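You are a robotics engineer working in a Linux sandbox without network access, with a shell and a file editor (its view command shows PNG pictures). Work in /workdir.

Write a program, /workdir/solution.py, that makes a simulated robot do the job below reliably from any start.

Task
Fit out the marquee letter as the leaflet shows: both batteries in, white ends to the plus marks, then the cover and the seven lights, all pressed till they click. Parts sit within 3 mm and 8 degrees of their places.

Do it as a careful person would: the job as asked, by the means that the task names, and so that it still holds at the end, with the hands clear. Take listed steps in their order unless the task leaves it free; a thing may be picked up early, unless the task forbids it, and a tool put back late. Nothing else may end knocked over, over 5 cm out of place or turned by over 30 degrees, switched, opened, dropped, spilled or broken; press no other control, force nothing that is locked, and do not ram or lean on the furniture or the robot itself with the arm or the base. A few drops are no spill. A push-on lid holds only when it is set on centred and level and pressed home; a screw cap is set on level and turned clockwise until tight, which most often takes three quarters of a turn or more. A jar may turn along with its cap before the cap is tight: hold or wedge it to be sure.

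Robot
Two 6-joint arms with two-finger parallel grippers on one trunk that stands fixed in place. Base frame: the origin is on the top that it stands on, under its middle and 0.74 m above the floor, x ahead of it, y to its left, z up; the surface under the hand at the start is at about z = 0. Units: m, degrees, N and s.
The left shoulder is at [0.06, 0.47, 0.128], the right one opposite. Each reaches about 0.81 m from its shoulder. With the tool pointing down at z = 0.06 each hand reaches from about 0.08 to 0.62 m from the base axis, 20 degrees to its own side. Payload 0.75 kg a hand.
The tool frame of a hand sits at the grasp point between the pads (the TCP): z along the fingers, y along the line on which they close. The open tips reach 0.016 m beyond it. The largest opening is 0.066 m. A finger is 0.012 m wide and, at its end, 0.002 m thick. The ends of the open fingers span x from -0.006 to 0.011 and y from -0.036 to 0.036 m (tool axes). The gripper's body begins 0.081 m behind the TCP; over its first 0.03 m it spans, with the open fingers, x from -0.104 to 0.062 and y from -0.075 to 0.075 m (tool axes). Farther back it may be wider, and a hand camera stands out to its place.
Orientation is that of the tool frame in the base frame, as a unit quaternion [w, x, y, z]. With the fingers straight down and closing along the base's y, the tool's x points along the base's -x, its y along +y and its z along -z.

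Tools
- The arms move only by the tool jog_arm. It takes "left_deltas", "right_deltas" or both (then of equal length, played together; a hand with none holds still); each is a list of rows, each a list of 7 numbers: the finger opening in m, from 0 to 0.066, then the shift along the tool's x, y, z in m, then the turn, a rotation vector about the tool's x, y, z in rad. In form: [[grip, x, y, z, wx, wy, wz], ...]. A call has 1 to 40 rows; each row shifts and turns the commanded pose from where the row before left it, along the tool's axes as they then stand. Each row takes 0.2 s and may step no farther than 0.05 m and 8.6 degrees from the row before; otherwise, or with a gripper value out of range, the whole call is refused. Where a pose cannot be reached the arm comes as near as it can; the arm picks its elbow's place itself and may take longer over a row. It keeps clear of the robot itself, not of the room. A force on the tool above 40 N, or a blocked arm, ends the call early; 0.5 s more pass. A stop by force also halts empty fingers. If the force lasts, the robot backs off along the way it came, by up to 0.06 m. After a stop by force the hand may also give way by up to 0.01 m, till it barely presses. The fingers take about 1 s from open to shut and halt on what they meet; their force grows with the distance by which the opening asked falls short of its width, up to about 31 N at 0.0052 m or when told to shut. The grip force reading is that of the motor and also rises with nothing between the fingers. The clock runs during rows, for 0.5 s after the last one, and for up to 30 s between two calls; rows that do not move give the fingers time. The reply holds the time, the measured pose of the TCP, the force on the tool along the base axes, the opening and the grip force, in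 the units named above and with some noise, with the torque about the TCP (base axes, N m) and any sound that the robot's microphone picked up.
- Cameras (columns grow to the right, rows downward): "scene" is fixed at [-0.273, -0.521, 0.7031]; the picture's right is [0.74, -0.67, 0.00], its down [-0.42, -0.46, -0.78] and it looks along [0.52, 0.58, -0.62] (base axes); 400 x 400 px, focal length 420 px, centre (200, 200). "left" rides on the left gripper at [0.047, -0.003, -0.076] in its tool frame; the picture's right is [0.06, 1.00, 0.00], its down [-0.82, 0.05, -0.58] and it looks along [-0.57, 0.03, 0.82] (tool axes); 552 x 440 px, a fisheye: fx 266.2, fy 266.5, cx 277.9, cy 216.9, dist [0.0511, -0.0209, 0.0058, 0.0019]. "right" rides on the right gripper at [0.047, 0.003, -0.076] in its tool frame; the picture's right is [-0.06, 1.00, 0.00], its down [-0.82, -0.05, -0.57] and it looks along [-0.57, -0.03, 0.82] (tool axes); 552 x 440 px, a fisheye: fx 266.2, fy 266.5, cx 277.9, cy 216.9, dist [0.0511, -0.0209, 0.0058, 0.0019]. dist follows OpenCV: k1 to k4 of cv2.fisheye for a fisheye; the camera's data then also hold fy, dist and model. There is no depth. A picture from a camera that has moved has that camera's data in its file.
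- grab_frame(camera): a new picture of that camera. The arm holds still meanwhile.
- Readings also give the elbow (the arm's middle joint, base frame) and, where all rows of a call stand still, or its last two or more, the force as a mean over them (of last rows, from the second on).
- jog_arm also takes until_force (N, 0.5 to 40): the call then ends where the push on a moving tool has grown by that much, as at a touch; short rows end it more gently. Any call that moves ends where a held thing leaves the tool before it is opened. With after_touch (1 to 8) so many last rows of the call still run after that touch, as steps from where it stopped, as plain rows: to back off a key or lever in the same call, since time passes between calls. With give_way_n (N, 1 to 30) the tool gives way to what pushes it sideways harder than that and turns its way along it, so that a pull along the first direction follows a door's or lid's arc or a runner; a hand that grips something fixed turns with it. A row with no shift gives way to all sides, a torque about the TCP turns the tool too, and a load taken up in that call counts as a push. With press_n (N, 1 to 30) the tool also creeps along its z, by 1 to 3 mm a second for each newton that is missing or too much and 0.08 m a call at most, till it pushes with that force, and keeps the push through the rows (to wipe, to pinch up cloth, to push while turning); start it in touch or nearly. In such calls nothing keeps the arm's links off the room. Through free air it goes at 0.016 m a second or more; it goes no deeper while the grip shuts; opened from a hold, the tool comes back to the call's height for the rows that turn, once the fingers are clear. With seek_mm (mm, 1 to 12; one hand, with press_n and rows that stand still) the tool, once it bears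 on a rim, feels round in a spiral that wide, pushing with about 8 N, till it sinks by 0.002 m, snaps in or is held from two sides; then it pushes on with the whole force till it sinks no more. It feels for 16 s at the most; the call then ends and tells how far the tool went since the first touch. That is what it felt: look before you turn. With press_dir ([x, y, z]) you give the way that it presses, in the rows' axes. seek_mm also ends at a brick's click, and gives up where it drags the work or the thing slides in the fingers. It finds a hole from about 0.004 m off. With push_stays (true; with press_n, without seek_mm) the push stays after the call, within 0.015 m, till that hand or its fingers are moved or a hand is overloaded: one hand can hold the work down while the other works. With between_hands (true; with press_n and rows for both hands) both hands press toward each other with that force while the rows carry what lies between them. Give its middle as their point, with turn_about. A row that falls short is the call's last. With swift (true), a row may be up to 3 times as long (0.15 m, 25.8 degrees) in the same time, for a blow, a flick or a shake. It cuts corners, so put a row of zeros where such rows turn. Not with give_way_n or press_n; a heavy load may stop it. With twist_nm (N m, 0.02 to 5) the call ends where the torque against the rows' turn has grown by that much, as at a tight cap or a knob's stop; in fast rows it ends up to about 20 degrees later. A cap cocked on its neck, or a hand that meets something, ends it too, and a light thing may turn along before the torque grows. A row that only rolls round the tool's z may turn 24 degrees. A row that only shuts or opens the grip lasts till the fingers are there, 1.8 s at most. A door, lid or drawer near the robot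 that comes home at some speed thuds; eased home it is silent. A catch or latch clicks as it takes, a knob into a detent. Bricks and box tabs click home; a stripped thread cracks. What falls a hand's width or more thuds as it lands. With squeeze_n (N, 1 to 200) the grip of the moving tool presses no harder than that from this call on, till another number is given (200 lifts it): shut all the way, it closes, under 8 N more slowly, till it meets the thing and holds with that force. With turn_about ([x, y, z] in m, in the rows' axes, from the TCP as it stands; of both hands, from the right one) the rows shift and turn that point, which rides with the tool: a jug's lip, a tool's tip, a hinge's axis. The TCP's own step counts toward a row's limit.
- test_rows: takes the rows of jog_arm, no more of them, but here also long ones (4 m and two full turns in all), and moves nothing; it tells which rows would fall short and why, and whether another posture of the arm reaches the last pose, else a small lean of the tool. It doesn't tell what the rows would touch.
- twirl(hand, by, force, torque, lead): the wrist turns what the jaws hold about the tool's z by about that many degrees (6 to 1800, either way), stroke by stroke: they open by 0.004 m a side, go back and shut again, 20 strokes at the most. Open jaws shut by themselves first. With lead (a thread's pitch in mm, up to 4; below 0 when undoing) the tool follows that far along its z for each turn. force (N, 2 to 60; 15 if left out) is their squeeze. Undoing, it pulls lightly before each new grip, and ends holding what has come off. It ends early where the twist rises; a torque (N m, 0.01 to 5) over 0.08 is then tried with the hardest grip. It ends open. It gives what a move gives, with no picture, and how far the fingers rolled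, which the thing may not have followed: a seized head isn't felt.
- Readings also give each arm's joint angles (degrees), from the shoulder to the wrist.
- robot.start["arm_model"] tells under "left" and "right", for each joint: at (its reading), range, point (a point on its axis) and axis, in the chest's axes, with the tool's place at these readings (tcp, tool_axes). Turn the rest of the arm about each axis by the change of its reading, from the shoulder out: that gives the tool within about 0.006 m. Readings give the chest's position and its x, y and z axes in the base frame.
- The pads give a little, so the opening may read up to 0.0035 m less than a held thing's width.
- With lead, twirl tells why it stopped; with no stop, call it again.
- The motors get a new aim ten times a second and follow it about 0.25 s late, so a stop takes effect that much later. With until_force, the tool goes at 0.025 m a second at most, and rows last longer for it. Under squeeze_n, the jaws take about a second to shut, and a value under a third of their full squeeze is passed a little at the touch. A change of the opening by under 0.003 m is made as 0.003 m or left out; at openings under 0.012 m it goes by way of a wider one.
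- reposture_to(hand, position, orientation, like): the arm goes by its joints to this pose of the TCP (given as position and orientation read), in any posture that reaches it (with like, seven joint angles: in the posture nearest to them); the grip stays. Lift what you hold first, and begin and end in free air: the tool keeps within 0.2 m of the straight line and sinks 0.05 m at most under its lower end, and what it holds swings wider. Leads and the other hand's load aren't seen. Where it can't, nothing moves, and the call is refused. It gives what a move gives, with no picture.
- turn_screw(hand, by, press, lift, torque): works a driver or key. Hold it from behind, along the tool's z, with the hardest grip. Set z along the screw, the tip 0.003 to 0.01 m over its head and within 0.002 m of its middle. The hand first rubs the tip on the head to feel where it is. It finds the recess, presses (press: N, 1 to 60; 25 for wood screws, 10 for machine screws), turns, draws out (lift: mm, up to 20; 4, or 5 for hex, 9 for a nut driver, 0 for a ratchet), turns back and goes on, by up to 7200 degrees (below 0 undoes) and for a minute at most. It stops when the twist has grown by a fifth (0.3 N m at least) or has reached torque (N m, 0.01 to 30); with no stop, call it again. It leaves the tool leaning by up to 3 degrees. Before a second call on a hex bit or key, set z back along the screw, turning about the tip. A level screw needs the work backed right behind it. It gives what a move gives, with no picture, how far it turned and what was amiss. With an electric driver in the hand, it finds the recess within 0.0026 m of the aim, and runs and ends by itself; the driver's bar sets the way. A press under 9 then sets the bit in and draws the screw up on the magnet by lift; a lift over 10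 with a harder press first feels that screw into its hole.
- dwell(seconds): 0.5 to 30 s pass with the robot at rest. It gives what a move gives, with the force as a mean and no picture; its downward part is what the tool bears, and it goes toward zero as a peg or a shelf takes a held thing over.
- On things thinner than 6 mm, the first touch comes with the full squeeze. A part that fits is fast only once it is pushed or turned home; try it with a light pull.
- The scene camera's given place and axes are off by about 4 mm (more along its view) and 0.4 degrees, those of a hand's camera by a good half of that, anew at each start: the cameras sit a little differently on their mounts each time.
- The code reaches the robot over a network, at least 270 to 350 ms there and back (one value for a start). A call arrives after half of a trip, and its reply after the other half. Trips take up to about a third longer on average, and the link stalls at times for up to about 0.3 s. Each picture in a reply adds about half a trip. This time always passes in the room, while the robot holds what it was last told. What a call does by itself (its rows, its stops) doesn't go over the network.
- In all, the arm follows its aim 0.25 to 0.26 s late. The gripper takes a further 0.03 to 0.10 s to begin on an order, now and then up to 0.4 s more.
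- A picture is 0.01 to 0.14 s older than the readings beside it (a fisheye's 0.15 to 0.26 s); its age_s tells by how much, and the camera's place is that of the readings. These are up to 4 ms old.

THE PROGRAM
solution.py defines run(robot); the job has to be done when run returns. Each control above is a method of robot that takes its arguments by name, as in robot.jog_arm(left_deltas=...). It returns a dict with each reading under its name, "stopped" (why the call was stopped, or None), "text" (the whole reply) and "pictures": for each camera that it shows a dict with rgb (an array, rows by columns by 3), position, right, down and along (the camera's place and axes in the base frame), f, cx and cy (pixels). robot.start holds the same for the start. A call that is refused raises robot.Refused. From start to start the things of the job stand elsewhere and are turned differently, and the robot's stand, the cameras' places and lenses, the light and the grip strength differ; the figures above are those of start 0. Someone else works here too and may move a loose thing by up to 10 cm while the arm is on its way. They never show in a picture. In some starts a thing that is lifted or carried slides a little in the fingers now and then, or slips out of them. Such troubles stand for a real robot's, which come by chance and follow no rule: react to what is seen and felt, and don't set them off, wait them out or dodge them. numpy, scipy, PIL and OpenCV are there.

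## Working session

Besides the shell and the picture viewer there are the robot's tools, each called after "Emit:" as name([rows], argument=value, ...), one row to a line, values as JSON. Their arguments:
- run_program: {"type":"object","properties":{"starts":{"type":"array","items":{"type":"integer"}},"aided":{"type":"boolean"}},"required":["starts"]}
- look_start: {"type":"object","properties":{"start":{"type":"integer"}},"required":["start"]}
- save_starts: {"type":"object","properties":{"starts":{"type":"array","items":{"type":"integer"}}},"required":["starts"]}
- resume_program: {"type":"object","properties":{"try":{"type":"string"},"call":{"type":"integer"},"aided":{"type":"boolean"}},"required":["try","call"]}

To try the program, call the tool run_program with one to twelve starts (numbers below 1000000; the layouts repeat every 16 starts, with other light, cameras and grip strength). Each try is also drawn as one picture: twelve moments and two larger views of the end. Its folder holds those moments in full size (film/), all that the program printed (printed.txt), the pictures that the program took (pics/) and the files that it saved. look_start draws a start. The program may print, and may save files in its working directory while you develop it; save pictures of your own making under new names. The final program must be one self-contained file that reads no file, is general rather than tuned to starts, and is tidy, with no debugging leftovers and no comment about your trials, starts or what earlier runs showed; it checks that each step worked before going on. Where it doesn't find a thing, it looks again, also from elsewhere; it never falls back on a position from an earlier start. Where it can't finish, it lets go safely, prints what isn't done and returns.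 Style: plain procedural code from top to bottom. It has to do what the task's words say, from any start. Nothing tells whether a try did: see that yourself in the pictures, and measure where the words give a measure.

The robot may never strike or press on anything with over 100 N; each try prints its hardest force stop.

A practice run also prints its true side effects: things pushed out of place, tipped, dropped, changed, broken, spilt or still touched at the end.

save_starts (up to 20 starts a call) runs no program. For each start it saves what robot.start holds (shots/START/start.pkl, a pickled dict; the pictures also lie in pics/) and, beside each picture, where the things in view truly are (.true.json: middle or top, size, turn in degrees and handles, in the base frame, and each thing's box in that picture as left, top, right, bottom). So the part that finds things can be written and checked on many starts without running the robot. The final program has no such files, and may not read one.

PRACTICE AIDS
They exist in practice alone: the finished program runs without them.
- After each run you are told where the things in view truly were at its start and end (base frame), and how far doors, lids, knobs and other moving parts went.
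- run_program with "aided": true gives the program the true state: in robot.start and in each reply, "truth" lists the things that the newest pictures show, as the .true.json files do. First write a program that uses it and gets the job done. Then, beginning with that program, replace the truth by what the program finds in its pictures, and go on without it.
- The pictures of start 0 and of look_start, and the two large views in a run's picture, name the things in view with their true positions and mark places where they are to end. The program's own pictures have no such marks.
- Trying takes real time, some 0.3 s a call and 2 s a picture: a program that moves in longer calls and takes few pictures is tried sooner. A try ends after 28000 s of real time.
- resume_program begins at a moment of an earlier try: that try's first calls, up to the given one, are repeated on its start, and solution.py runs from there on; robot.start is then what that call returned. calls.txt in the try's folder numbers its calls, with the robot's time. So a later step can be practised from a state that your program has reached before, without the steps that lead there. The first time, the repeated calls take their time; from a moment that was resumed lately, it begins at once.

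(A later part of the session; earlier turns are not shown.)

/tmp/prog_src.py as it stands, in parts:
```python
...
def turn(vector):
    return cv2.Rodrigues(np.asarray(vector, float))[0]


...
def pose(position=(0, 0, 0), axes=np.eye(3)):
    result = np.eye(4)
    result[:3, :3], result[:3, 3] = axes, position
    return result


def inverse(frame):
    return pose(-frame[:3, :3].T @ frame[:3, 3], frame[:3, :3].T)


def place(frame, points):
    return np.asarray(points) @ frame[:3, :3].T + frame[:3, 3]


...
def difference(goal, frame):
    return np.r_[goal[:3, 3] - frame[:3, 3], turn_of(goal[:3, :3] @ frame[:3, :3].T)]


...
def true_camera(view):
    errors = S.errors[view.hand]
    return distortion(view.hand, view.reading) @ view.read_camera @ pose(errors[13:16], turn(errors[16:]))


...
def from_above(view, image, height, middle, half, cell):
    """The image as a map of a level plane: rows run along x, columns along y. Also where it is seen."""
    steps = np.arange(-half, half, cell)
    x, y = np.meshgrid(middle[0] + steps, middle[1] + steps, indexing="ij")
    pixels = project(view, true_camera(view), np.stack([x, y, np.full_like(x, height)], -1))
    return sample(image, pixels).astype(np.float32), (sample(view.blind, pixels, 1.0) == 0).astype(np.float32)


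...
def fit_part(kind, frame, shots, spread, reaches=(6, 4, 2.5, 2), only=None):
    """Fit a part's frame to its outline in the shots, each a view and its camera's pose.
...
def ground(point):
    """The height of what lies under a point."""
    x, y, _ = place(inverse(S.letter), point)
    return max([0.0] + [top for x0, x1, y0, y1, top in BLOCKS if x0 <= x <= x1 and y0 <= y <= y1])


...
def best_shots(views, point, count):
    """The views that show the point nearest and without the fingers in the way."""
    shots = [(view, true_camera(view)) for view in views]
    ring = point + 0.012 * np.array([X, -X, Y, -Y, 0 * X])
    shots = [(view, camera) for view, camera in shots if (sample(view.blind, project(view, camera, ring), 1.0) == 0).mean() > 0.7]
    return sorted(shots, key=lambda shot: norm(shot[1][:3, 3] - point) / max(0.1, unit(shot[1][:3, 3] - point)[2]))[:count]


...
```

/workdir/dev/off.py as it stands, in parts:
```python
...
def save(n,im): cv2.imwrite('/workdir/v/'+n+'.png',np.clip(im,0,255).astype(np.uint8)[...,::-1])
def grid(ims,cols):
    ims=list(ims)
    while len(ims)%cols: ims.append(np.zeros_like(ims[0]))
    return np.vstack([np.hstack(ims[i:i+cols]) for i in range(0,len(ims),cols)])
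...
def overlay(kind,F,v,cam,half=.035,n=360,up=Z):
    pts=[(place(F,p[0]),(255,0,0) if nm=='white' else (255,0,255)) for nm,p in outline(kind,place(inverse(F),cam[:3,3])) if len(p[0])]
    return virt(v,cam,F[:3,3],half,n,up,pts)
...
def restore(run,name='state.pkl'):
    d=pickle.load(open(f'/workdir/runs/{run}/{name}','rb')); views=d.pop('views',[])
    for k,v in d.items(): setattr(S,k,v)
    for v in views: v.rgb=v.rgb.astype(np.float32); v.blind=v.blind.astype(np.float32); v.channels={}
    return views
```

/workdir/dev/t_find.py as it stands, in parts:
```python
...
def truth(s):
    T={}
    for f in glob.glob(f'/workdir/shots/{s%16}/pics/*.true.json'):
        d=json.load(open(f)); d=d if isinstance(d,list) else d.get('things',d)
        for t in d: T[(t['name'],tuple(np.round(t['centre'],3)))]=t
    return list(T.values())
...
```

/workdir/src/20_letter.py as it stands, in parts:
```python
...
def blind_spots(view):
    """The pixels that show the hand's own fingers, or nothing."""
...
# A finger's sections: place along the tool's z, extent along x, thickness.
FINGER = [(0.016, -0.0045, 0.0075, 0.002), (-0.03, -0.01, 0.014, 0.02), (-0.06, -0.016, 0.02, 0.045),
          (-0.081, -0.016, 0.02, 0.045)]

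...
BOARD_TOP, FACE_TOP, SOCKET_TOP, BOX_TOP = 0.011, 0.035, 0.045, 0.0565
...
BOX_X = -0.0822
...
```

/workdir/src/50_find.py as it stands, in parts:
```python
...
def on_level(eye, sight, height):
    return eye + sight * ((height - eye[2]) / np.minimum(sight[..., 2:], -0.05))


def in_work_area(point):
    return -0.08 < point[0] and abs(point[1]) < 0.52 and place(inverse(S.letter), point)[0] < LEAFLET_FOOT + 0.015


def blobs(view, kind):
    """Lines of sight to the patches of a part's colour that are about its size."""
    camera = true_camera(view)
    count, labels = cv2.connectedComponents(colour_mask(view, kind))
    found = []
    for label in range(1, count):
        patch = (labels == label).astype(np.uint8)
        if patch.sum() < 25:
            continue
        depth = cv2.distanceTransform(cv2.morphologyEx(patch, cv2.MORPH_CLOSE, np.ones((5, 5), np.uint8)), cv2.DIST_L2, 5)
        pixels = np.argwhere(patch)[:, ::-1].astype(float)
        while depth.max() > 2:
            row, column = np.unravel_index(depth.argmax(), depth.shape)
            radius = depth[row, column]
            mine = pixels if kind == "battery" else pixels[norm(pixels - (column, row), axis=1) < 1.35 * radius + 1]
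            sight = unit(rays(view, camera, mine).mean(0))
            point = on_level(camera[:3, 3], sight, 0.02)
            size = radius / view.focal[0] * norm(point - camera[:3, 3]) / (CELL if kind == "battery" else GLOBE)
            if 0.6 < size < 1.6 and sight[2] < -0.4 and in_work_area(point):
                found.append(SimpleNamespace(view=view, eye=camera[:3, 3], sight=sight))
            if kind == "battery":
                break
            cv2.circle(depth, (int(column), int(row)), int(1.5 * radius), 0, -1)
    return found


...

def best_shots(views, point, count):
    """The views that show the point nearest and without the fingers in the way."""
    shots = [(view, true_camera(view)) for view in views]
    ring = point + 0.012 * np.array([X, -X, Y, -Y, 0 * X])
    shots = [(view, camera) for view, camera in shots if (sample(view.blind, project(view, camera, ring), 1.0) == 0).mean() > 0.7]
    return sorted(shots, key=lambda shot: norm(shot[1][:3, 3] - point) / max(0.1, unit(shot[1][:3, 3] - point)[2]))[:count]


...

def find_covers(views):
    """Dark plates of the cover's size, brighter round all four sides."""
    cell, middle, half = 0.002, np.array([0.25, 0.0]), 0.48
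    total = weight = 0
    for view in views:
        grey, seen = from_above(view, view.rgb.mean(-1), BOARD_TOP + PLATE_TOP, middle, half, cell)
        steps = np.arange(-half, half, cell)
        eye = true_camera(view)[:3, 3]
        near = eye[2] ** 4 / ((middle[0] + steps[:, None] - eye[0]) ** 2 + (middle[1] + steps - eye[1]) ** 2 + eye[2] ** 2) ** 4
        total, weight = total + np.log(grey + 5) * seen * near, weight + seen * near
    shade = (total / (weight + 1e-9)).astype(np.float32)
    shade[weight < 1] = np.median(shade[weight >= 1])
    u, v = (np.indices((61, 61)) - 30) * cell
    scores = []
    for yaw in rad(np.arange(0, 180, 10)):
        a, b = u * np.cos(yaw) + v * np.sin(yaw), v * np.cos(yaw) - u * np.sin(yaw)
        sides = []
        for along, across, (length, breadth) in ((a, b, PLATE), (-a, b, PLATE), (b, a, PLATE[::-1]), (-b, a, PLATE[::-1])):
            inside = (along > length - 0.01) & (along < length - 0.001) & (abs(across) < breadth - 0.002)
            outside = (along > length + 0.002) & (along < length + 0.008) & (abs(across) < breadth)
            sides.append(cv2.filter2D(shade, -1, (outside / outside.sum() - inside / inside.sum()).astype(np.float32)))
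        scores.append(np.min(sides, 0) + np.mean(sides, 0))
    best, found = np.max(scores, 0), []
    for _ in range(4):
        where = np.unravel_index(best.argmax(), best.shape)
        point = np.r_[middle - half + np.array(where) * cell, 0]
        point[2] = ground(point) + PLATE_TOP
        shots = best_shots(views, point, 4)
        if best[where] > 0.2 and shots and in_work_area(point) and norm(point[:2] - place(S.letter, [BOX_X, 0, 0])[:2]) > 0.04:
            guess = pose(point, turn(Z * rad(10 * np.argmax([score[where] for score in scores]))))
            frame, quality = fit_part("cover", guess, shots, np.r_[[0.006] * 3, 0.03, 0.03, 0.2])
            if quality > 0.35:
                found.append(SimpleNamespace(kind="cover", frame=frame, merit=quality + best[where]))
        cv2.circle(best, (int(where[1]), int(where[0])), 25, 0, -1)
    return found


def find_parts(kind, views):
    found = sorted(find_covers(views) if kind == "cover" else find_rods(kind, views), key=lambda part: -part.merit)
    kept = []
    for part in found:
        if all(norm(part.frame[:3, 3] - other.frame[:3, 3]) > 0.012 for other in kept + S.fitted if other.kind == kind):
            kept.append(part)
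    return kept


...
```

Emit:
run_program(starts=[7,8,9,10,11,12,13,14,15,18,21])

```text
start 7: the program ran to its end; ended at 188 s after 66 calls; force stops 0; side effects: none; picture: runs/011_start7/film.png
truly, at the start (base frame, m): purple battery middle [0.11, 0.18, 0.018], turned -124.0 degrees; purple battery middle [0.224, 0.171, 0.018], turned 3.0 degrees; battery cover middle [0.317, 0.142, 0.021], turned -78.0 degrees; yellow globe light middle [0.113, -0.192, 0.02], turned -123.0 degrees; yellow globe light middle [0.299, -0.275, 0.02], turned -94.0 degrees; yellow globe light middle [0.136, -0.272, 0.02], turned -156.0 degrees; yellow globe light middle [0.197, -0.396, 0.009], turned -74.0 degrees; green globe light middle [0.278, -0.322, 0.02], turned 3.0 degrees; green globe light middle [0.184, -0.172, 0.02], turned 24.0 degrees; blue globe light middle [0.32, -0.169, 0.02], turned 84.0 degrees; red marquee letter middle [0.242, -0.05, 0.034], turned -90.0 degrees; marquee work board middle [0.243, -0.05, 0.012], turned -90.0 degrees; marquee leaflet middle [0.501, 0.003, 0.133], turned -90.0 degrees
truly, at the end (base frame, m): purple battery middle [0.11, 0.18, 0.018], turned -124.0 degrees; purple battery middle [0.224, 0.171, 0.018], turned 3.0 degrees; battery cover middle [0.317, 0.142, 0.021], turned -78.0 degrees; yellow globe light middle [0.113, -0.192, 0.02], turned -123.0 degrees; yellow globe light middle [0.299, -0.275, 0.02], turned -94.0 degrees; yellow globe light middle [0.136, -0.272, 0.02], turned -156.0 degrees; yellow globe light middle [0.197, -0.396, 0.009], turned -74.0 degrees; green globe light middle [0.278, -0.322, 0.02], turned 3.0 degrees; green globe light middle [0.184, -0.172, 0.02], turned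 24.0 degrees; blue globe light middle [0.32, -0.169, 0.02], turned 84.0 degrees

start 8: the program ran to its end; ended at 199 s after 67 calls; force stops 0; side effects: none; picture: runs/011_start8/film.png
truly, at the start (base frame, m): purple battery middle [0.147, 0.288, 0.018], turned -118.0 degrees; purple battery middle [0.218, 0.235, 0.022], turned -90.0 degrees; battery cover middle [0.299, 0.256, 0.021], turned 22.0 degrees; yellow globe light middle [0.146, -0.105, 0.02], turned 134.0 degrees; yellow globe light middle [0.308, -0.142, 0.02], turned 61.0 degrees; yellow globe light middle [0.081, -0.167, 0.009], turned -147.0 degrees; yellow globe light middle [0.097, -0.22, 0.012], turned -135.0 degrees; green globe light middle [0.292, -0.292, 0.009], turned -131.0 degrees; green globe light middle [0.314, -0.202, 0.02], turned 59.0 degrees; blue globe light middle [0.292, -0.082, 0.02], turned 180.0 degrees; red marquee letter middle [0.242, 0.05, 0.034], turned -90.0 degrees; marquee work board middle [0.243, 0.05, 0.012], turned -90.0 degrees; marquee leaflet middle [0.514, -0.034, 0.133], turned -94.0 degrees
truly, at the end (base frame, m): purple battery middle [0.147, 0.288, 0.018], turned -118.0 degrees; purple battery middle [0.218, 0.235, 0.022], turned -90.0 degrees; battery cover middle [0.299, 0.256, 0.021], turned 22.0 degrees; yellow globe light middle [0.146, -0.105, 0.02], turned 134.0 degrees; yellow globe light middle [0.308, -0.142, 0.02], turned 61.0 degrees; yellow globe light middle [0.081, -0.167, 0.009], turned -147.0 degrees; yellow globe light middle [0.097, -0.22, 0.012], turned -135.0 degrees; green globe light middle [0.292, -0.292, 0.009], turned -131.0 degrees; green globe light middle [0.314, -0.202, 0.02],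 turned 59.0 degrees; blue globe light middle [0.292, -0.082, 0.02], turned 180.0 degrees

start 9: the program ran to its end; ended at 173 s after 65 calls; force stops 0; side effects: none; picture: runs/011_start9/film.png
truly, at the start (base frame, m): purple battery middle [0.223, 0.285, 0.022], turned -90.0 degrees; purple battery middle [0.282, 0.337, 0.018], turned 11.0 degrees; battery cover middle [0.328, 0.242, 0.021], turned -171.0 degrees; yellow globe light middle [0.308, -0.138, 0.02], turned -56.0 degrees; yellow globe light middle [0.314, -0.04, 0.02], turned -106.0 degrees; yellow globe light middle [0.126, -0.11, 0.009], turned -138.0 degrees; yellow globe light middle [0.221, -0.282, 0.009], turned 117.0 degrees; green globe light middle [0.188, -0.073, 0.02], turned 149.0 degrees; green globe light middle [0.302, -0.171, 0.02], turned 162.0 degrees; blue globe light middle [0.392, -0.054, 0.02], turned -127.0 degrees; red marquee letter middle [0.292, 0.1, 0.034], turned -90.0 degrees; marquee work board middle [0.293, 0.1, 0.012], turned -90.0 degrees; marquee leaflet middle [0.581, 0.145, 0.133], turned -91.0 degrees
truly, at the end (base frame, m): purple battery middle [0.223, 0.285, 0.022], turned -90.0 degrees; purple battery middle [0.282, 0.337, 0.018], turned 11.0 degrees; battery cover middle [0.328, 0.242, 0.021], turned -171.0 degrees; yellow globe light middle [0.308, -0.138, 0.02], turned -56.0 degrees; yellow globe light middle [0.314, -0.04, 0.02], turned -106.0 degrees; yellow globe light middle [0.126, -0.11, 0.009], turned -138.0 degrees; yellow globe light middle [0.221, -0.282, 0.009], turned 117.0 degrees; green globe light middle [0.188, -0.073, 0.02], turned 149.0 degrees; green globe light middle [0.302, -0.171, 0.02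], turned 162.0 degrees; blue globe light middle [0.392, -0.054, 0.02], turned -127.0 degrees; red marquee letter middle [0.292, 0.1, 0.034], turned -90.0 degrees; marquee work board middle [0.293, 0.1, 0.012], turned -90.0 degrees

start 10: the program ran to its end; ended at 150 s after 61 calls; force stops 0; side effects: none; picture: runs/011_start10/film.png
truly, at the start (base frame, m): purple battery middle [0.222, 0.248, 0.018], turned -111.0 degrees; purple battery middle [0.286, 0.214, 0.018], turned -72.0 degrees; battery cover middle [0.375, 0.216, 0.021], turned -101.0 degrees; yellow globe light middle [0.141, -0.103, 0.009], turned -63.0 degrees; yellow globe light middle [0.389, -0.218, 0.02], turned -1.0 degrees; yellow globe light middle [0.178, -0.194, 0.02], turned 130.0 degrees; yellow globe light middle [0.132, -0.247, 0.009], turned -145.0 degrees; green globe light middle [0.336, -0.24, 0.02], turned 17.0 degrees; green globe light middle [0.323, -0.295, 0.02], turned 135.0 degrees; blue globe light middle [0.382, -0.163, 0.02], turned 80.0 degrees; red marquee letter middle [0.292, 0.0, 0.034], turned -90.0 degrees; marquee leaflet middle [0.56, -0.083, 0.133], turned -87.0 degrees; marquee work board middle [0.293, 0.0, 0.012], turned -90.0 degrees
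truly, at the end (base frame, m): purple battery middle [0.222, 0.248, 0.018], turned -111.0 degrees; purple battery middle [0.286, 0.214, 0.018], turned -72.0 degrees; battery cover middle [0.375, 0.216, 0.021], turned -101.0 degrees; yellow globe light middle [0.141, -0.103, 0.009], turned -63.0 degrees; yellow globe light middle [0.389, -0.218, 0.02], turned -1.0 degrees; yellow globe light middle [0.178, -0.194, 0.02], turned 130.0 degrees; yellow globe light middle [0.132, -0.247, 0.009], turned -145.0 degrees; green globe light middle [0.336, -0.24, 0.02], turned 17.0 degrees; green globe light middle [0.323, -0.295, 0.02], turned 135.0 degrees; blue globe light middle [0.382, -0.163, 0.02], turned 80.0 degrees

start 11: the program ran to its end; ended at 173 s after 62 calls; force stops 0; side effects: none; picture: runs/011_start11/film.png
truly, at the start (base frame, m): purple battery middle [0.173, 0.185, 0.022], turned -90.0 degrees; purple battery middle [0.233, 0.211, 0.018], turned -50.0 degrees; battery cover middle [0.331, 0.174, 0.021], turned 66.0 degrees; yellow globe light middle [0.121, -0.15, 0.02], turned 135.0 degrees; yellow globe light middle [0.273, -0.153, 0.02], turned -69.0 degrees; yellow globe light middle [0.132, -0.217, 0.02], turned -178.0 degrees; yellow globe light middle [0.19, -0.353, 0.009], turned -79.0 degrees; green globe light middle [0.302, -0.237, 0.02], turned -88.0 degrees; green globe light middle [0.294, -0.354, 0.009], turned 53.0 degrees; blue globe light middle [0.328, -0.127, 0.02], turned 68.0 degrees; marquee leaflet middle [0.516, 0.06, 0.133], turned -92.0 degrees; red marquee letter middle [0.242, 0.0, 0.034], turned -90.0 degrees; marquee work board middle [0.243, 0.0, 0.012], turned -90.0 degrees
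truly, at the end (base frame, m): purple battery middle [0.173, 0.185, 0.022], turned -90.0 degrees; purple battery middle [0.233, 0.211, 0.018], turned -50.0 degrees; battery cover middle [0.331, 0.174, 0.021], turned 66.0 degrees; yellow globe light middle [0.121, -0.15, 0.02], turned 135.0 degrees; yellow globe light middle [0.273, -0.153, 0.02], turned -69.0 degrees; yellow globe light middle [0.132, -0.217, 0.02], turned -178.0 degrees; yellow globe light middle [0.19, -0.353, 0.009], turned -79.0 degrees; green globe light middle [0.302, -0.237, 0.02], turned -88.0 degrees; green globe light middle [0.294, -0.354, 0.009], turned 53.0 degrees; blue globe light middle [0.328, -0.127, 0.02], turned 68.0 degrees

start 12: the program ran to its end; ended at 180 s after 63 calls; force stops 0; side effects: none; picture: runs/011_start12/film.png
truly, at the start (base frame, m): purple battery middle [0.139, 0.218, 0.018], turned -10.0 degrees; purple battery middle [0.088, -0.089, 0.007], turned 62.0 degrees; battery cover middle [0.331, 0.153, 0.021], turned 89.0 degrees; yellow globe light middle [0.283, -0.278, 0.02], turned -60.0 degrees; yellow globe light middle [0.314, -0.126, 0.02], turned -2.0 degrees; yellow globe light middle [0.07, -0.188, 0.009], turned 125.0 degrees; yellow globe light middle [0.11, -0.269, 0.019], turned -138.0 degrees; green globe light middle [0.227, -0.294, 0.02], turned -80.0 degrees; green globe light middle [0.186, -0.123, 0.02], turned 28.0 degrees; blue globe light middle [0.287, -0.222, 0.02], turned -58.0 degrees; marquee leaflet middle [0.523, 0.054, 0.133], turned -88.0 degrees; red marquee letter middle [0.242, 0.0, 0.034], turned -90.0 degrees; marquee work board middle [0.243, 0.0, 0.012], turned -90.0 degrees
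truly, at the end (base frame, m): purple battery middle [0.139, 0.218, 0.018], turned -10.0 degrees; purple battery middle [0.088, -0.089, 0.007], turned 62.0 degrees; battery cover middle [0.331, 0.153, 0.021], turned 89.0 degrees; yellow globe light middle [0.283, -0.278, 0.02], turned -60.0 degrees; yellow globe light middle [0.314, -0.126, 0.02], turned -2.0 degrees; yellow globe light middle [0.07, -0.188, 0.009], turned 125.0 degrees; yellow globe light middle [0.11, -0.269, 0.019], turned -138.0 degrees; green globe light middle [0.227, -0.294, 0.02], turned -80.0 degrees; green globe light middle [0.186, -0.123, 0.02], turned 28.0 degrees; blue globe light middle [0.287, -0.222, 0.02], turned -58.0 degrees

start 13: the program ran to its end; ended at 189 s after 66 calls; force stops 0; side effects: none; picture: runs/011_start13/film.png
truly, at the start (base frame, m): purple battery middle [0.169, 0.28, 0.018], turned -27.0 degrees; purple battery middle [0.218, 0.235, 0.022], turned -90.0 degrees; battery cover middle [0.333, 0.234, 0.021], turned -5.0 degrees; yellow globe light middle [0.185, -0.1, 0.032], turned -90.0 degrees; yellow globe light middle [0.307, -0.095, 0.02], turned 14.0 degrees; yellow globe light middle [0.053, -0.158, 0.009], turned -78.0 degrees; yellow globe light middle [0.126, -0.225, 0.02], turned 150.0 degrees; green globe light middle [0.326, -0.187, 0.02], turned -100.0 degrees; green globe light middle [0.085, -0.1, 0.009], turned -124.0 degrees; blue globe light middle [0.344, -0.068, 0.02], turned 151.0 degrees; marquee leaflet middle [0.509, -0.022, 0.133], turned -93.0 degrees; red marquee letter middle [0.242, 0.05, 0.034], turned -90.0 degrees; marquee work board middle [0.243, 0.05, 0.012], turned -90.0 degrees
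truly, at the end (base frame, m): purple battery middle [0.169, 0.28, 0.018], turned -27.0 degrees; purple battery middle [0.218, 0.235, 0.022], turned -90.0 degrees; battery cover middle [0.333, 0.234, 0.021], turned -5.0 degrees; yellow globe light middle [0.185, -0.1, 0.032], turned -90.0 degrees; yellow globe light middle [0.307, -0.095, 0.02], turned 14.0 degrees; yellow globe light middle [0.053, -0.158, 0.009], turned -78.0 degrees; yellow globe light middle [0.126, -0.225, 0.02], turned 150.0 degrees; green globe light middle [0.326, -0.187, 0.02], turned -100.0 degrees; green globe light middle [0.085, -0.1, 0.009], turned -124.0 degrees; blue globe light middle [0.344, -0.068, 0.02], turned 151.0 degrees

start 14: the program ran to its end; ended at 196 s after 67 calls; force stops 0; side effects: none; picture: runs/011_start14/film.png
truly, at the start (base frame, m): purple battery middle [0.173, 0.235, 0.022], turned -90.0 degrees; purple battery middle [0.12, 0.282, 0.018], turned -4.0 degrees; battery cover middle [0.327, 0.255, 0.021], turned -114.0 degrees; yellow globe light middle [0.095, -0.052, 0.009], turned 160.0 degrees; yellow globe light middle [0.298, -0.119, 0.02], turned 43.0 degrees; yellow globe light middle [0.152, -0.187, 0.02], turned -157.0 degrees; yellow globe light middle [0.148, -0.284, 0.009], turned -75.0 degrees; green globe light middle [0.306, -0.168, 0.02], turned 114.0 degrees; green globe light middle [0.261, -0.198, 0.02], turned -82.0 degrees; blue globe light middle [0.257, -0.07, 0.02], turned 48.0 degrees; marquee leaflet middle [0.506, 0.072, 0.133], turned -91.0 degrees; red marquee letter middle [0.242, 0.05, 0.034], turned -90.0 degrees; marquee work board middle [0.243, 0.05, 0.012], turned -90.0 degrees
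truly, at the end (base frame, m): purple battery middle [0.173, 0.235, 0.022], turned -90.0 degrees; purple battery middle [0.12, 0.282, 0.018], turned -4.0 degrees; battery cover middle [0.327, 0.255, 0.021], turned -114.0 degrees; yellow globe light middle [0.095, -0.052, 0.009], turned 160.0 degrees; yellow globe light middle [0.298, -0.119, 0.02], turned 43.0 degrees; yellow globe light middle [0.152, -0.187, 0.02], turned -157.0 degrees; yellow globe light middle [0.148, -0.284, 0.009], turned -75.0 degrees; green globe light middle [0.306, -0.168, 0.02], turned 114.0 degrees; green globe light middle [0.261, -0.198, 0.02], turned -82.0 degrees; blue globe light middle [0.257, -0.07, 0.02], turned 48.0 degrees

start 15: the program ran to its end; ended at 168 s after 61 calls; force stops 0; side effects: none; picture: runs/011_start15/film.png
truly, at the start (base frame, m): purple battery middle [0.22, 0.279, 0.018], turned -46.0 degrees; purple battery middle [0.305, 0.294, 0.018], turned 84.0 degrees; battery cover middle [0.398, 0.235, 0.021], turned -90.0 degrees; yellow globe light middle [0.421, -0.203, 0.02], turned -110.0 degrees; yellow globe light middle [0.414, -0.09, 0.02], turned -110.0 degrees; yellow globe light middle [0.249, -0.145, 0.02], turned -109.0 degrees; yellow globe light middle [0.206, -0.298, 0.009], turned -165.0 degrees; green globe light middle [0.151, -0.094, 0.009], turned 3.0 degrees; green globe light middle [0.38, -0.178, 0.02], turned 122.0 degrees; blue globe light middle [0.32, -0.07, 0.02], turned 31.0 degrees; red marquee letter middle [0.342, 0.05, 0.034], turned -90.0 degrees; marquee work board middle [0.343, 0.05, 0.012], turned -90.0 degrees; marquee leaflet middle [0.604, 0.121, 0.133], turned -89.0 degrees
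truly, at the end (base frame, m): purple battery middle [0.22, 0.279, 0.018], turned -46.0 degrees; purple battery middle [0.305, 0.294, 0.018], turned 84.0 degrees; battery cover middle [0.398, 0.235, 0.021], turned -90.0 degrees; yellow globe light middle [0.421, -0.203, 0.02], turned -110.0 degrees; yellow globe light middle [0.414, -0.09, 0.02], turned -110.0 degrees; yellow globe light middle [0.249, -0.145, 0.02], turned -109.0 degrees; yellow globe light middle [0.206, -0.298, 0.009], turned -165.0 degrees; green globe light middle [0.151, -0.094, 0.009], turned 3.0 degrees; green globe light middle [0.38, -0.178, 0.02], turned 122.0 degrees; blue globe light middle [0.32, -0.07, 0.02], turned 31.0 degrees

start 18: the program ran to its end; ended at 185 s after 62 calls; force stops 0; side effects: none; picture: runs/011_start18/film.png
truly, at the start (base frame, m): purple battery middle [0.188, 0.187, 0.007], turned -100.0 degrees; purple battery middle [0.337, 0.087, 0.018], turned 68.0 degrees; battery cover middle [0.412, 0.108, 0.021], turned 31.0 degrees; yellow globe light middle [0.243, -0.151, 0.02], turned -86.0 degrees; yellow globe light middle [0.329, -0.251, 0.032], turned -90.0 degrees; yellow globe light middle [0.254, -0.253, 0.02], turned 142.0 degrees; yellow globe light middle [0.176, -0.298, 0.009], turned -141.0 degrees; green globe light middle [0.201, -0.179, 0.015], turned 164.0 degrees; green globe light middle [0.231, -0.227, 0.02], turned 7.0 degrees; blue globe light middle [0.366, -0.209, 0.02], turned 149.0 degrees; red marquee letter middle [0.342, -0.05, 0.034], turned -90.0 degrees; marquee work board middle [0.343, -0.05, 0.012], turned -90.0 degrees; marquee leaflet middle [0.617, -0.023, 0.133], turned -94.0 degrees
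truly, at the end (base frame, m): purple battery middle [0.188, 0.187, 0.007], turned -100.0 degrees; purple battery middle [0.337, 0.087, 0.018], turned 68.0 degrees; battery cover middle [0.412, 0.108, 0.021], turned 31.0 degrees; yellow globe light middle [0.243, -0.151, 0.02], turned -86.0 degrees; yellow globe light middle [0.329, -0.251, 0.032], turned -90.0 degrees; yellow globe light middle [0.254, -0.253, 0.02], turned 142.0 degrees; yellow globe light middle [0.176, -0.298, 0.009], turned -141.0 degrees; green globe light middle [0.201, -0.179, 0.015], turned 164.0 degrees; green globe light middle [0.231, -0.227, 0.02], turned 7.0 degrees; blue globe light middle [0.366, -0.209, 0.02], turned 149.0 degrees

start 21: the program ran to its end; ended at 170 s after 62 calls; force stops 0; side effects: none; picture: runs/011_start21/film.png
truly, at the start (base frame, m): purple battery middle [0.078, 0.177, 0.007], turned 90.0 degrees; purple battery middle [0.251, 0.192, 0.018], turned 43.0 degrees; battery cover middle [0.369, 0.112, 0.021], turned -136.0 degrees; yellow globe light middle [0.235, -0.2, 0.032], turned -90.0 degrees; yellow globe light middle [0.305, -0.168, 0.02], turned -155.0 degrees; yellow globe light middle [0.139, -0.237, 0.009], turned -178.0 degrees; yellow globe light middle [0.212, -0.401, 0.009], turned -32.0 degrees; green globe light middle [0.264, -0.335, 0.02], turned 95.0 degrees; green globe light middle [0.183, -0.22, 0.02], turned -91.0 degrees; blue globe light middle [0.374, -0.196, 0.02], turned -38.0 degrees; red marquee letter middle [0.292, -0.05, 0.034], turned -90.0 degrees; marquee work board middle [0.293, -0.05, 0.012], turned -90.0 degrees; marquee leaflet middle [0.57, -0.015, 0.133], turned -86.0 degrees
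truly, at the end (base frame, m): purple battery middle [0.078, 0.177, 0.007], turned 90.0 degrees; purple battery middle [0.251, 0.192, 0.018], turned 43.0 degrees; battery cover middle [0.369, 0.112, 0.021], turned -136.0 degrees; yellow globe light middle [0.235, -0.2, 0.032], turned -90.0 degrees; yellow globe light middle [0.305, -0.168, 0.02], turned -155.0 degrees; yellow globe light middle [0.139, -0.237, 0.009], turned -178.0 degrees; yellow globe light middle [0.212, -0.401, 0.009], turned -32.0 degrees; green globe light middle [0.264, -0.335, 0.02], turned 95.0 degrees; green globe light middle [0.183, -0.22, 0.02], turned -91.0 degrees; blue globe light middle [0.374, -0.196, 0.02], turned -38.0 degrees
```

```bash
cd /workdir; sed -i 's/return eye + sight \* ((height - eye\[2\]) /return eye + sight * ((height - eye[..., 2:]) /' src/50_find.py; grep -h -A1 '^left' runs/011_*/out.txt | cut -c1-60 | paste - - | cut -c1-150; (python dev/t_find.py 010_start{0,1,3,4,6} 011_start{7,8,9} > /tmp/o1 2>&1 &  python dev/t_find.py 011_start{10,11,12,13,14,15,18,21} >/tmp/o2 2>&1; wait); cat /tmp/o1 /tmp/o2
```

```text
left 28 24 [289.22   0.9    0.  ] [0.  0.  0.3] [ 0.49 -1.94	[0.45 0.35 0.63] [0.1  0.1  0.06]
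--	left 28 28 [239.61  -0.34   0.  ] [ 0.    0.   -0.55] [-1.18
[0.87 0.38 0.78] [0.12 0.15 0.08]	--
left 28 26 [241.64   3.37   0.  ] [ 0.    0.   -0.58] [-2.74	[0.54 0.44 0.49] [0.13 0.1  0.12]
--	left 28 24 [238.01  49.55   0.  ] [0.   0.   0.53] [1.04 2.2
[0.73 0.38 0.66] [0.14 0.14 0.1 ]	--
left 28 24 [240.76  50.07   0.  ] [ 0.    0.   -0.04] [-0.41	[0.6  0.42 0.53] [0.08 0.12 0.06]
--	left 28 26 [347.85  53.9    0.  ] [0.   0.   0.65] [ 0.57 -0
[0.66 0.75 0.92] [0.14 0.12 0.09]	--
left 28 20 [347.26 -52.75   0.  ] [ 0.    0.   -0.42] [ 0.09	[0.6  0.57 0.62] [0.12 0.1  0.07]
--	left 28 22 [292.99 -49.14   0.  ] [ 0.    0.   -0.33] [-1.25
[0.62 0.58 0.79] [0.16 0.1  0.07]	--
left 28 24 [242.43 -57.19   0.  ] [ 0.    0.   -1.12] [-0.02	[0.45 0.55 0.6 ] [0.11 0.09 0.11]
--	left 28 24 [244.52  50.74   0.  ] [ 0.    0.   -0.72] [-2.37
[0.67 0.61 1.01] [0.16 0.12 0.13]	--
left 28 23 [295.37  97.45   0.  ] [ 0.    0.   -0.25] [ 0.25	[0.6  0.56 0.7 ] [0.12 0.1  0.07]
/workdir/dev/t_find.py:21: RuntimeWarning: invalid value encountered in arcsin
  line.append('%s %.1f(%.1f,%d)%s'%(kind[:3],d*1000,p.merit,np.degrees(np.arcsin(p.frame[2,2])),'!!' if d>0.007 else ''))
010_start0 2.9 s bat 1.9(2.9,2) bat 1.6(2.6,0) cover COUNT 0/1 yel 1.7(2.8,-10) yel 1.4(2.6,-12) yel 2.1(1.9,-11) yellow COUNT 3/4 gre 1.3(2.9,-11) gre 1.2(2.9,-11) blu 1.1(2.8,-90)
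010_start1 3.0 s bat 0.8(3.0,0) bat 0.6(2.9,1) cover COUNT 0/1 yel 0.5(3.0,-11) yel 1.2(2.8,-13) yel 0.6(2.7,-12) yel 0.4(2.5,-89) gre 0.8(2.9,-12) gre 1.1(2.8,-11) blu 0.4(2.8,-11)
010_start3 2.8 s bat 1.3(2.9,1) bat 2.1(2.8,1) cover COUNT 0/1 yel 1.8(2.9,-13) yel 1.8(2.8,-6) yel 0.5(2.7,-11) yel 1.8(2.6,-10) gre 1.4(2.8,-11) gre 1.2(2.2,-89) blu 0.9(2.7,-12)
Traceback (most recent call last):
  File "/workdir/dev/t_find.py", line 21, in <module>
    line.append('%s %.1f(%.1f,%d)%s'%(kind[:3],d*1000,p.merit,np.degrees(np.arcsin(p.frame[2,2])),'!!' if d>0.007 else ''))
                ~~~~~~~~~~~~~~~~~~~~^~~~~~~~~~~~~~~~~~~~~~~~~~~~~~~~~~~~~~~~~~~~~~~~~~~~~~~~~~~~~~~~~~~~~~~~~~~~~~~~~~~~~~
ValueError: cannot convert float NaN to integer
011_start10 3.1 s bat 2.1(2.7,0) bat 2.3(2.6,0) cov 364.5(1.2,79)!! cov 453.9(1.1,88)!! cover COUNT 2/1 yel 1.1(3.0,-11) yel 1.5(2.7,-12) yel 2.3(2.4,-5) yel 1.5(2.0,-10) gre 1.8(3.0,-12) gre 1.8(2.9,-11) blu 1.3(2.9,-11)
011_start11 3.0 s bat 1.9(2.9,0) bat 2.2(2.7,0) cover COUNT 0/1 yel 1.9(2.9,-12) yel 2.7(2.8,-12) yel 2.2(2.7,-12) yel 3.7(2.7,-13) gre 3.3(2.9,-13) gre 3.3(2.9,-10) blu 1.5(2.7,-12)
011_start12 2.9 s bat 2.3(2.8,1) bat 2.0(2.3,2) cover COUNT 0/1 yel 2.2(2.9,-11) yel 3.6(2.8,-12) yel 2.0(2.7,-12) yel 3.8(2.5,-18) gre 3.2(2.9,-12) gre 1.3(2.4,-12) blu 2.1(2.9,-11)
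011_start13 2.8 s bat 2.0(2.9,0) bat 2.8(2.9,0) cover COUNT 0/1 yel 2.1(2.9,-11) yel 2.4(2.8,-11) yel 2.7(2.6,-12) yel 1.5(2.4,-89) gre 2.0(2.9,-10) gre 2.5(2.4,-12) blu 1.1(2.8,-11)
011_start14 2.9 s bat 1.1(2.9,1) bat 1.1(2.7,0) cover COUNT 0/1 yel 0.4(2.8,-12) yel 1.5(2.7,-14) yel 1.1(2.6,-11) yel 1.5(2.3,-14) gre 1.5(3.0,-7) gre 0.6(2.9,-11) blu 0.5(2.8,-10)
011_start15 3.6 s bat 3.7(3.0,1) bat 3.6(2.8,0) cover COUNT 0/1 yel 4.8(2.9,-14) yel 2.4(2.8,-11) yel 2.7(2.8,-9) yel 1.1(2.7,-11) gre 2.5(2.9,-11) gre 2.0(2.8,-11) blu 1.9(2.9,-11)
011_start18 3.6 s bat 0.7(2.9,-3) bat 3.1(2.9,1) cover COUNT 0/1 yel 2.3(2.9,-12) yel 1.5(2.6,-90) yel 2.6(2.5,-8) yel 0.7(2.5,-11) gre 1.5(2.6,-11) gre 1.6(2.5,32) gre 375.7(1.4,11)!! gre 444.1(1.4,-23)!! gre 560.0(0.9,12)!! gre 295.7(0.9,-8)!! gre 469.8(0.9,-11)!! gre 506.8(0.8,6)!! green COUNT 8/2 blu 1.6(2.9,-10)
011_start21 2.9 s bat 0.9(2.9,2) bat 3.9(2.3,7) cover COUNT 0/1 yel 1.6(2.9,-10) yel 2.6(2.9,-13) yel 2.7(2.7,-13) yel 1.5(2.2,-89) gre 2.0(2.8,-9) gre 1.4(2.8,-11) blu 1.4(2.9,-11)
```

```bash
cd /workdir; sed -i 's/np.arcsin(p.frame\[2,2\])/np.arcsin(np.clip(p.frame[2,2],-1,1))/' dev/t_find.py; cat > /tmp/t3.py <<'E'
import sys; sys.path.insert(0,'/workdir/dev')
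from off import *
from t_find import truth
ims=[]
for run in ('010_start0','010_start1','011_start10','011_start15'):
    s=int(run.split('start')[1]); views=restore(run); T=truth(s)
    c=[t for t in T if 'cover' in t['name']][0]; L=[t for t in T if 'letter' in t['name']][0]
    off=(np.array(L['centre'])-S.letter[:3,3])*[1,1,0]
    F=pose(np.r_[(np.array(c['centre'])-off)[:2],0.018],turn(Z*rad(c['yaw'])))
    shots=best_shots(views,F[:3,3],4)
    G,q=fit_part('cover',F,shots,np.r_[[0.006]*3,.03,.03,.2]); print(q,difference(G,F)*1000)
    for v,cam in shots:
        im=overlay('cover',G,v,cam,.06,280); ims.append(im)
save('a',grid(ims,4))
E
python /tmp/t3.py
```

```text
0.5487804878048781 [  0.44   0.98   1.05 -14.36 -29.01 -20.46]
0.5656934306569343 [ -0.62   0.05   0.97 -16.92 -17.47  -0.01]
0.7568493150684932 [ -1.98   0.89   0.32  -5.91 -44.31   6.85]
0.5358255451713395 [ -2.33  -0.51   0.65  44.28 -14.6   10.8 ]
```

View /workdir/v/a.png

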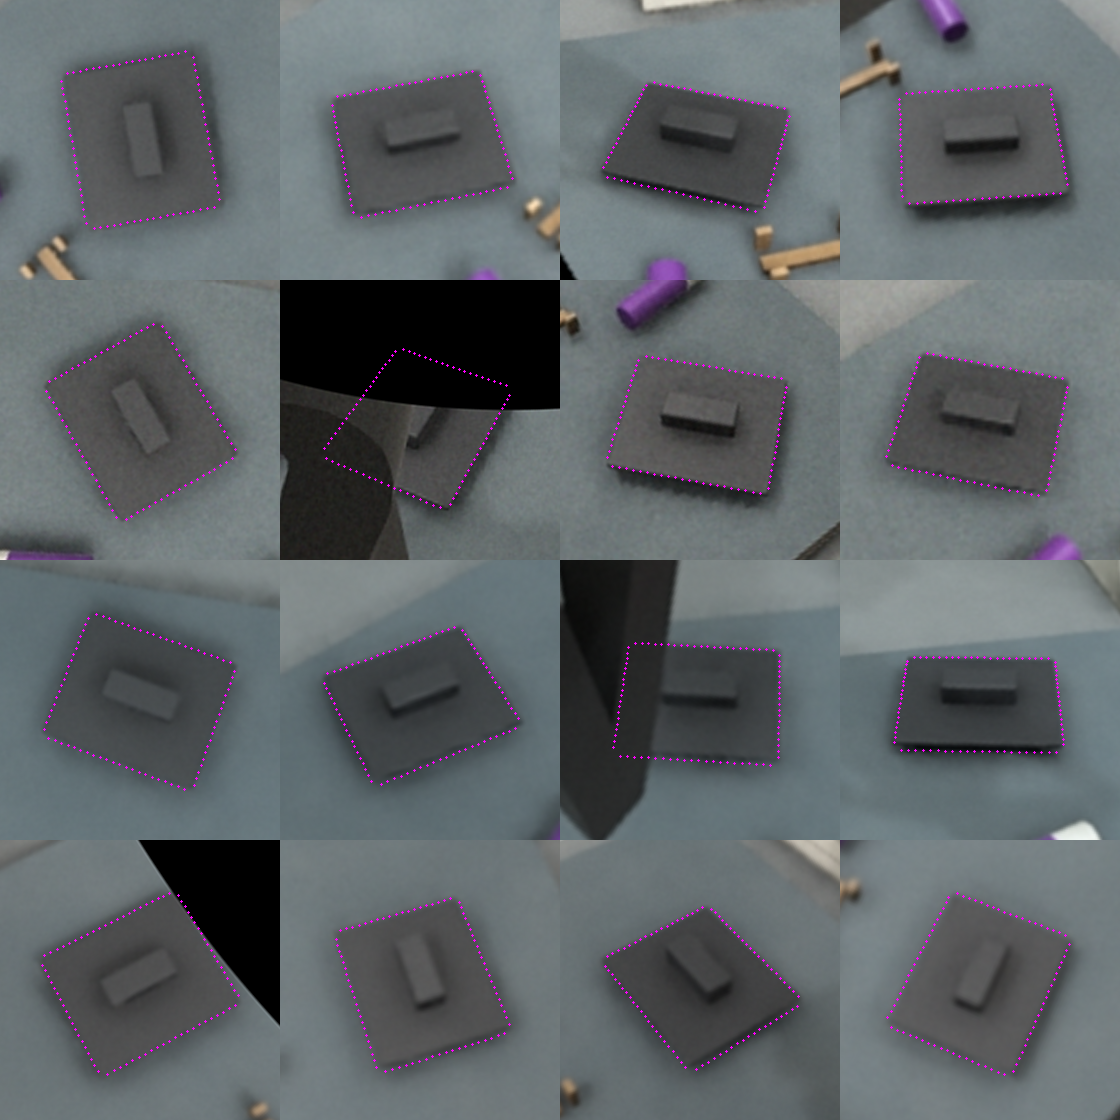

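```bash
cd /workdir; cat > /tmp/t4.py <<'E'
import sys; sys.path.insert(0,'/workdir/dev')
from off import *
from t_find import truth
ims=[]
for run in ('010_start0','011_start10','011_start15','011_start18'):
    s=int(run.split('start')[1]); views=restore(run); T=truth(s)
    cell, middle, half = 0.002, np.array([0.25, 0.0]), 0.48
    total = weight = 0
    for view in views:
        grey, seen = from_above(view, view.rgb.mean(-1), BOARD_TOP + PLATE_TOP, middle, half, cell)
        steps = np.arange(-half, half, cell)
        eye = true_camera(view)[:3, 3]
        near = eye[2] ** 4 / ((middle[0] + steps[:, None] - eye[0]) ** 2 + (middle[1] + steps - eye[1]) ** 2 + eye[2] ** 2) ** 4
        total, weight = total + np.log(grey + 5) * seen * near, weight + seen * near
    shade = (total / (weight + 1e-9)).astype(np.float32)
    ims.append(np.repeat(np.exp(shade)[...,None],3,2)[::-1,::-1]*1.3)
save('a',grid(ims,2))
E
python /tmp/t4.py
```

```text
(no output)
```

View /workdir/v/a.png

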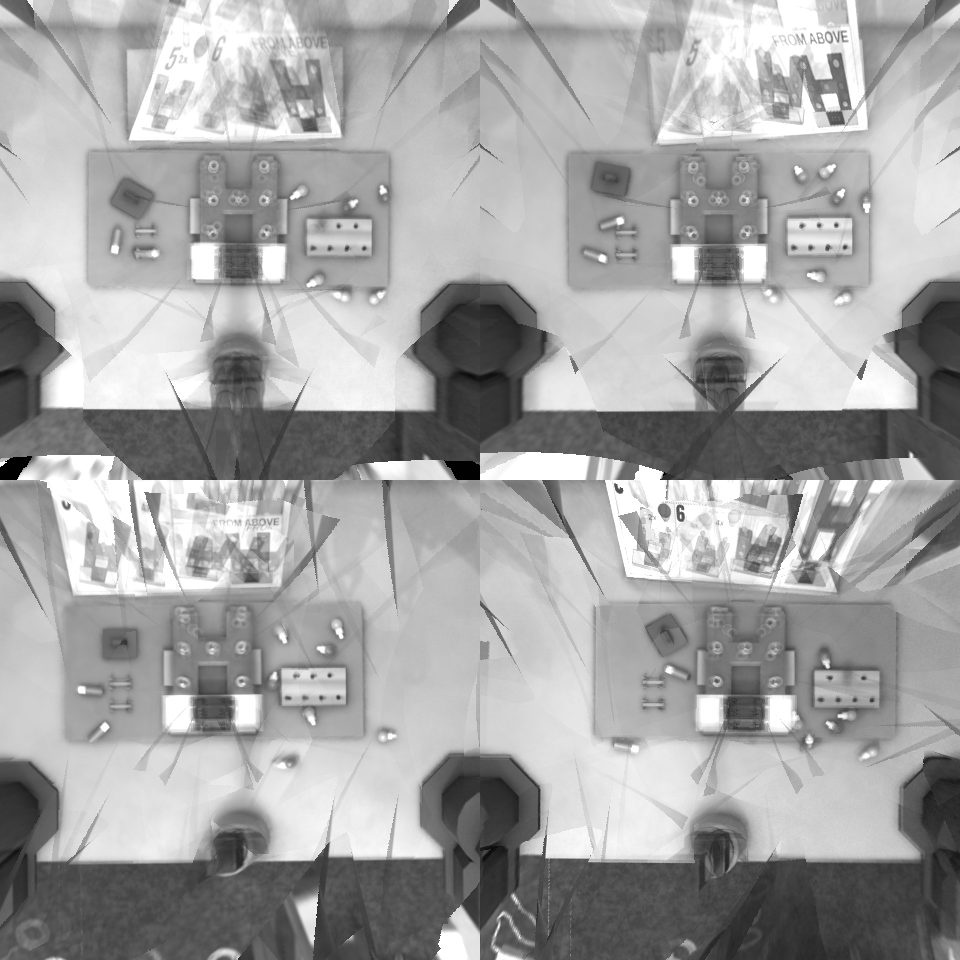

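```bash
cd /workdir; cat > /tmp/t5.py <<'E'
import sys; sys.path.insert(0,'/workdir/dev')
from off import *
ims=[]
for run,i in (('010_start0',10),('011_start18',24)):
    views=restore(run); v=views[i]; im=v.rgb.copy()*1.5
    e=cv2.morphologyEx(v.blind,cv2.MORPH_GRADIENT,np.ones((2,2)))>0; im[e]=(255,0,0); ims.append(im)
save('a',grid(ims,2))
E
python /tmp/t5.py
```

```text
(no output)
```

View /workdir/v/a.png

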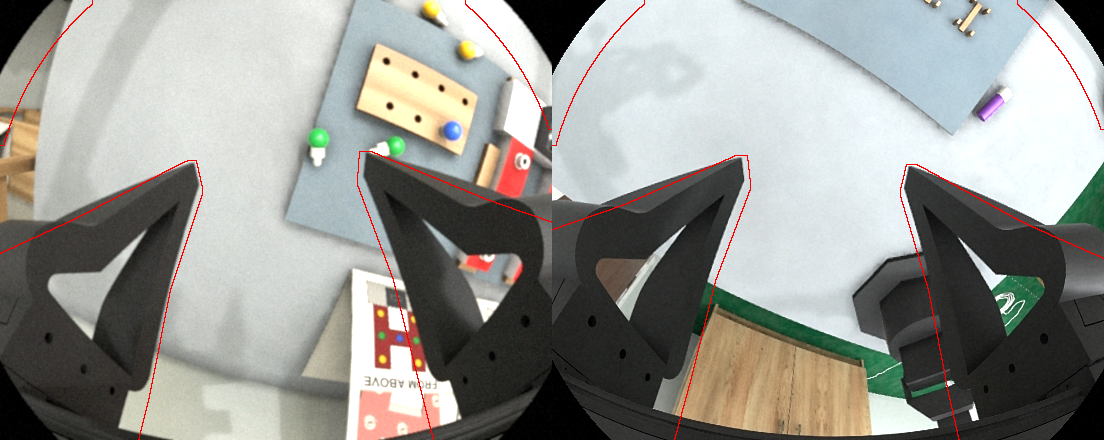

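```bash
cd /workdir; python - <<'E'
p='src/20_letter.py'; s=open(p).read()
s=s.replace('''(-0.03, -0.01, 0.014, 0.02), (-0.06, -0.016, 0.02, 0.045),
          (-0.081, -0.016, 0.02, 0.045)]''','''(-0.03, -0.011, 0.014, 0.022), (-0.055, -0.034, 0.02, 0.05),
          (-0.081, -0.034, 0.02, 0.05)]''')
open(p,'w').write(s)
p='src/50_find.py'; s=open(p).read()
a=s.index('def in_work_area'); b=s.index('def blobs')
s=s[:a]+'''def in_work_area(points):
    """The table between the robot and the leaflet."""
    inside = (points[..., 0] > -0.03) & (abs(points[..., 1]) < 0.55) & (place(inverse(S.letter), points)[..., 0] < LEAFLET_FOOT + 0.015)
    for foot, radius in ((np.zeros(3), 0.05), (S.shoulder["left"], 0.1), (S.shoulder["right"], 0.1)):
        inside &= norm((points - foot)[..., :2], axis=-1) > radius
    return inside


'''+s[b:]
a=s.index('def find_covers'); b=s.index('def find_parts')
s=s[:a]+'''def find_covers(views):
    """Dark plates of the cover's size, brighter round all four sides."""
    cell, middle, half = 0.002, np.array([0.25, 0.0]), 0.5
    steps = np.arange(-half, half, cell)
    cells = np.stack(np.meshgrid(middle[0] + steps, middle[1] + steps, [0.0], indexing="ij"), -1)[:, :, 0]
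    total = weight = 0
    for view in views:
        grey, seen = from_above(view, view.rgb[..., 2], BOARD_TOP + PLATE_TOP, middle, half, cell)
        eye = true_camera(view)[:3, 3]
        near = seen * eye[2] ** 4 / norm(cells - eye, axis=-1) ** 8
        total, weight = total + np.log(grey + 5) * near, weight + near
    shade = (total / (weight + 1e-9)).astype(np.float32)
    shade[weight < 1] = np.median(shade[weight >= 1])
    u, v = (np.indices((61, 61)) - 30) * cell
    scores = []
    for yaw in rad(np.arange(0, 180, 10)):
        a, b = u * np.cos(yaw) + v * np.sin(yaw), v * np.cos(yaw) - u * np.sin(yaw)
        sides = []
        for along, across, (length, breadth) in ((a, b, PLATE), (-a, b, PLATE), (b, a, PLATE[::-1]), (-b, a, PLATE[::-1])):
            inside = (along > length - 0.01) & (along < length - 0.001) & (abs(across) < breadth - 0.002)
            outside = (along > length + 0.002) & (along < length + 0.008) & (abs(across) < breadth)
            sides.append(cv2.filter2D(shade, -1, (outside / outside.sum() - inside / inside.sum()).astype(np.float32)))
        scores.append(np.min(sides, 0) + np.minimum(sides, 0.5).mean(0))
    best, found = np.max(scores, 0) * in_work_area(cells), []
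    best[norm(cells - place(S.letter, X * BOX_X), axis=-1) < 0.04] = 0
    for _ in range(4):
        where = np.unravel_index(best.argmax(), best.shape)
        point = cells[where] + Z * (ground(cells[where]) + PLATE_TOP)
        shots = best_shots(views, point, 4, 0.03)
        if best[where] > 0.2 and shots:
            guess = pose(point, turn(Z * rad(10 * np.argmax([score[where] for score in scores]))))
            frame, quality = fit_part("cover", guess, shots, np.r_[[0.006] * 3, 0.02, 0.02, 0.2])
            if quality > 0.35:
                found.append(SimpleNamespace(kind="cover", frame=frame, merit=quality + best[where]))
        best[norm(cells - cells[where], axis=-1) < 0.05] = 0
    return found


'''+s[b:]
s=s.replace('''def best_shots(views, point, count):''','''def best_shots(views, point, count, size=0.012):''').replace("ring = point + 0.012 *","ring = point + size *")
open(p,'w').write(s)
p='dev/off.py'; s=open(p).read()
s=s.replace("v.blind=v.blind.astype(np.float32); v.channels={}","v.blind=blind_spots(v); v.channels={}")
open(p,'w').write(s)
E
python /tmp/t5.py; (python dev/t_find.py 010_start{0,1,3,4,6} 011_start{7,8,9} > /tmp/o1 2>&1 &  python dev/t_find.py 011_start{10,11,12,13,14,15,18,21} >/tmp/o2 2>&1; wait); cat /tmp/o1 /tmp/o2 | sed -E 's/(bat|yel|gre|blu) [0-9.]+\((2|3)\.[0-9],-?[0-9]+\) ?//g'
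```

```text
010_start0 3.3 s cover COUNT 0/1 yel 2.1(1.9,-11) yellow COUNT 3/4 
010_start1 3.3 s cover COUNT 0/1 
010_start3 3.3 s cov 3.2(1.1,88) 
010_start4 3.3 s cov 2.4(0.9,88) 
010_start6 3.1 s cov 3.4(1.1,87) 
011_start7 3.4 s cover COUNT 0/1 
011_start8 3.5 s cov 275.5(0.8,88)!! 
011_start9 3.3 s cov 208.2(0.8,89)!! 
011_start10 3.4 s cover COUNT 0/1 
011_start11 3.4 s cov 2.5(1.0,88) 
011_start12 3.4 s cover COUNT 0/1 
011_start13 3.3 s cov 2.7(1.0,88) 
011_start14 3.3 s cover COUNT 0/1 
011_start15 3.4 s cover COUNT 0/1 
011_start18 3.3 s cover COUNT 0/1 
011_start21 3.2 s cover COUNT 0/1 
```

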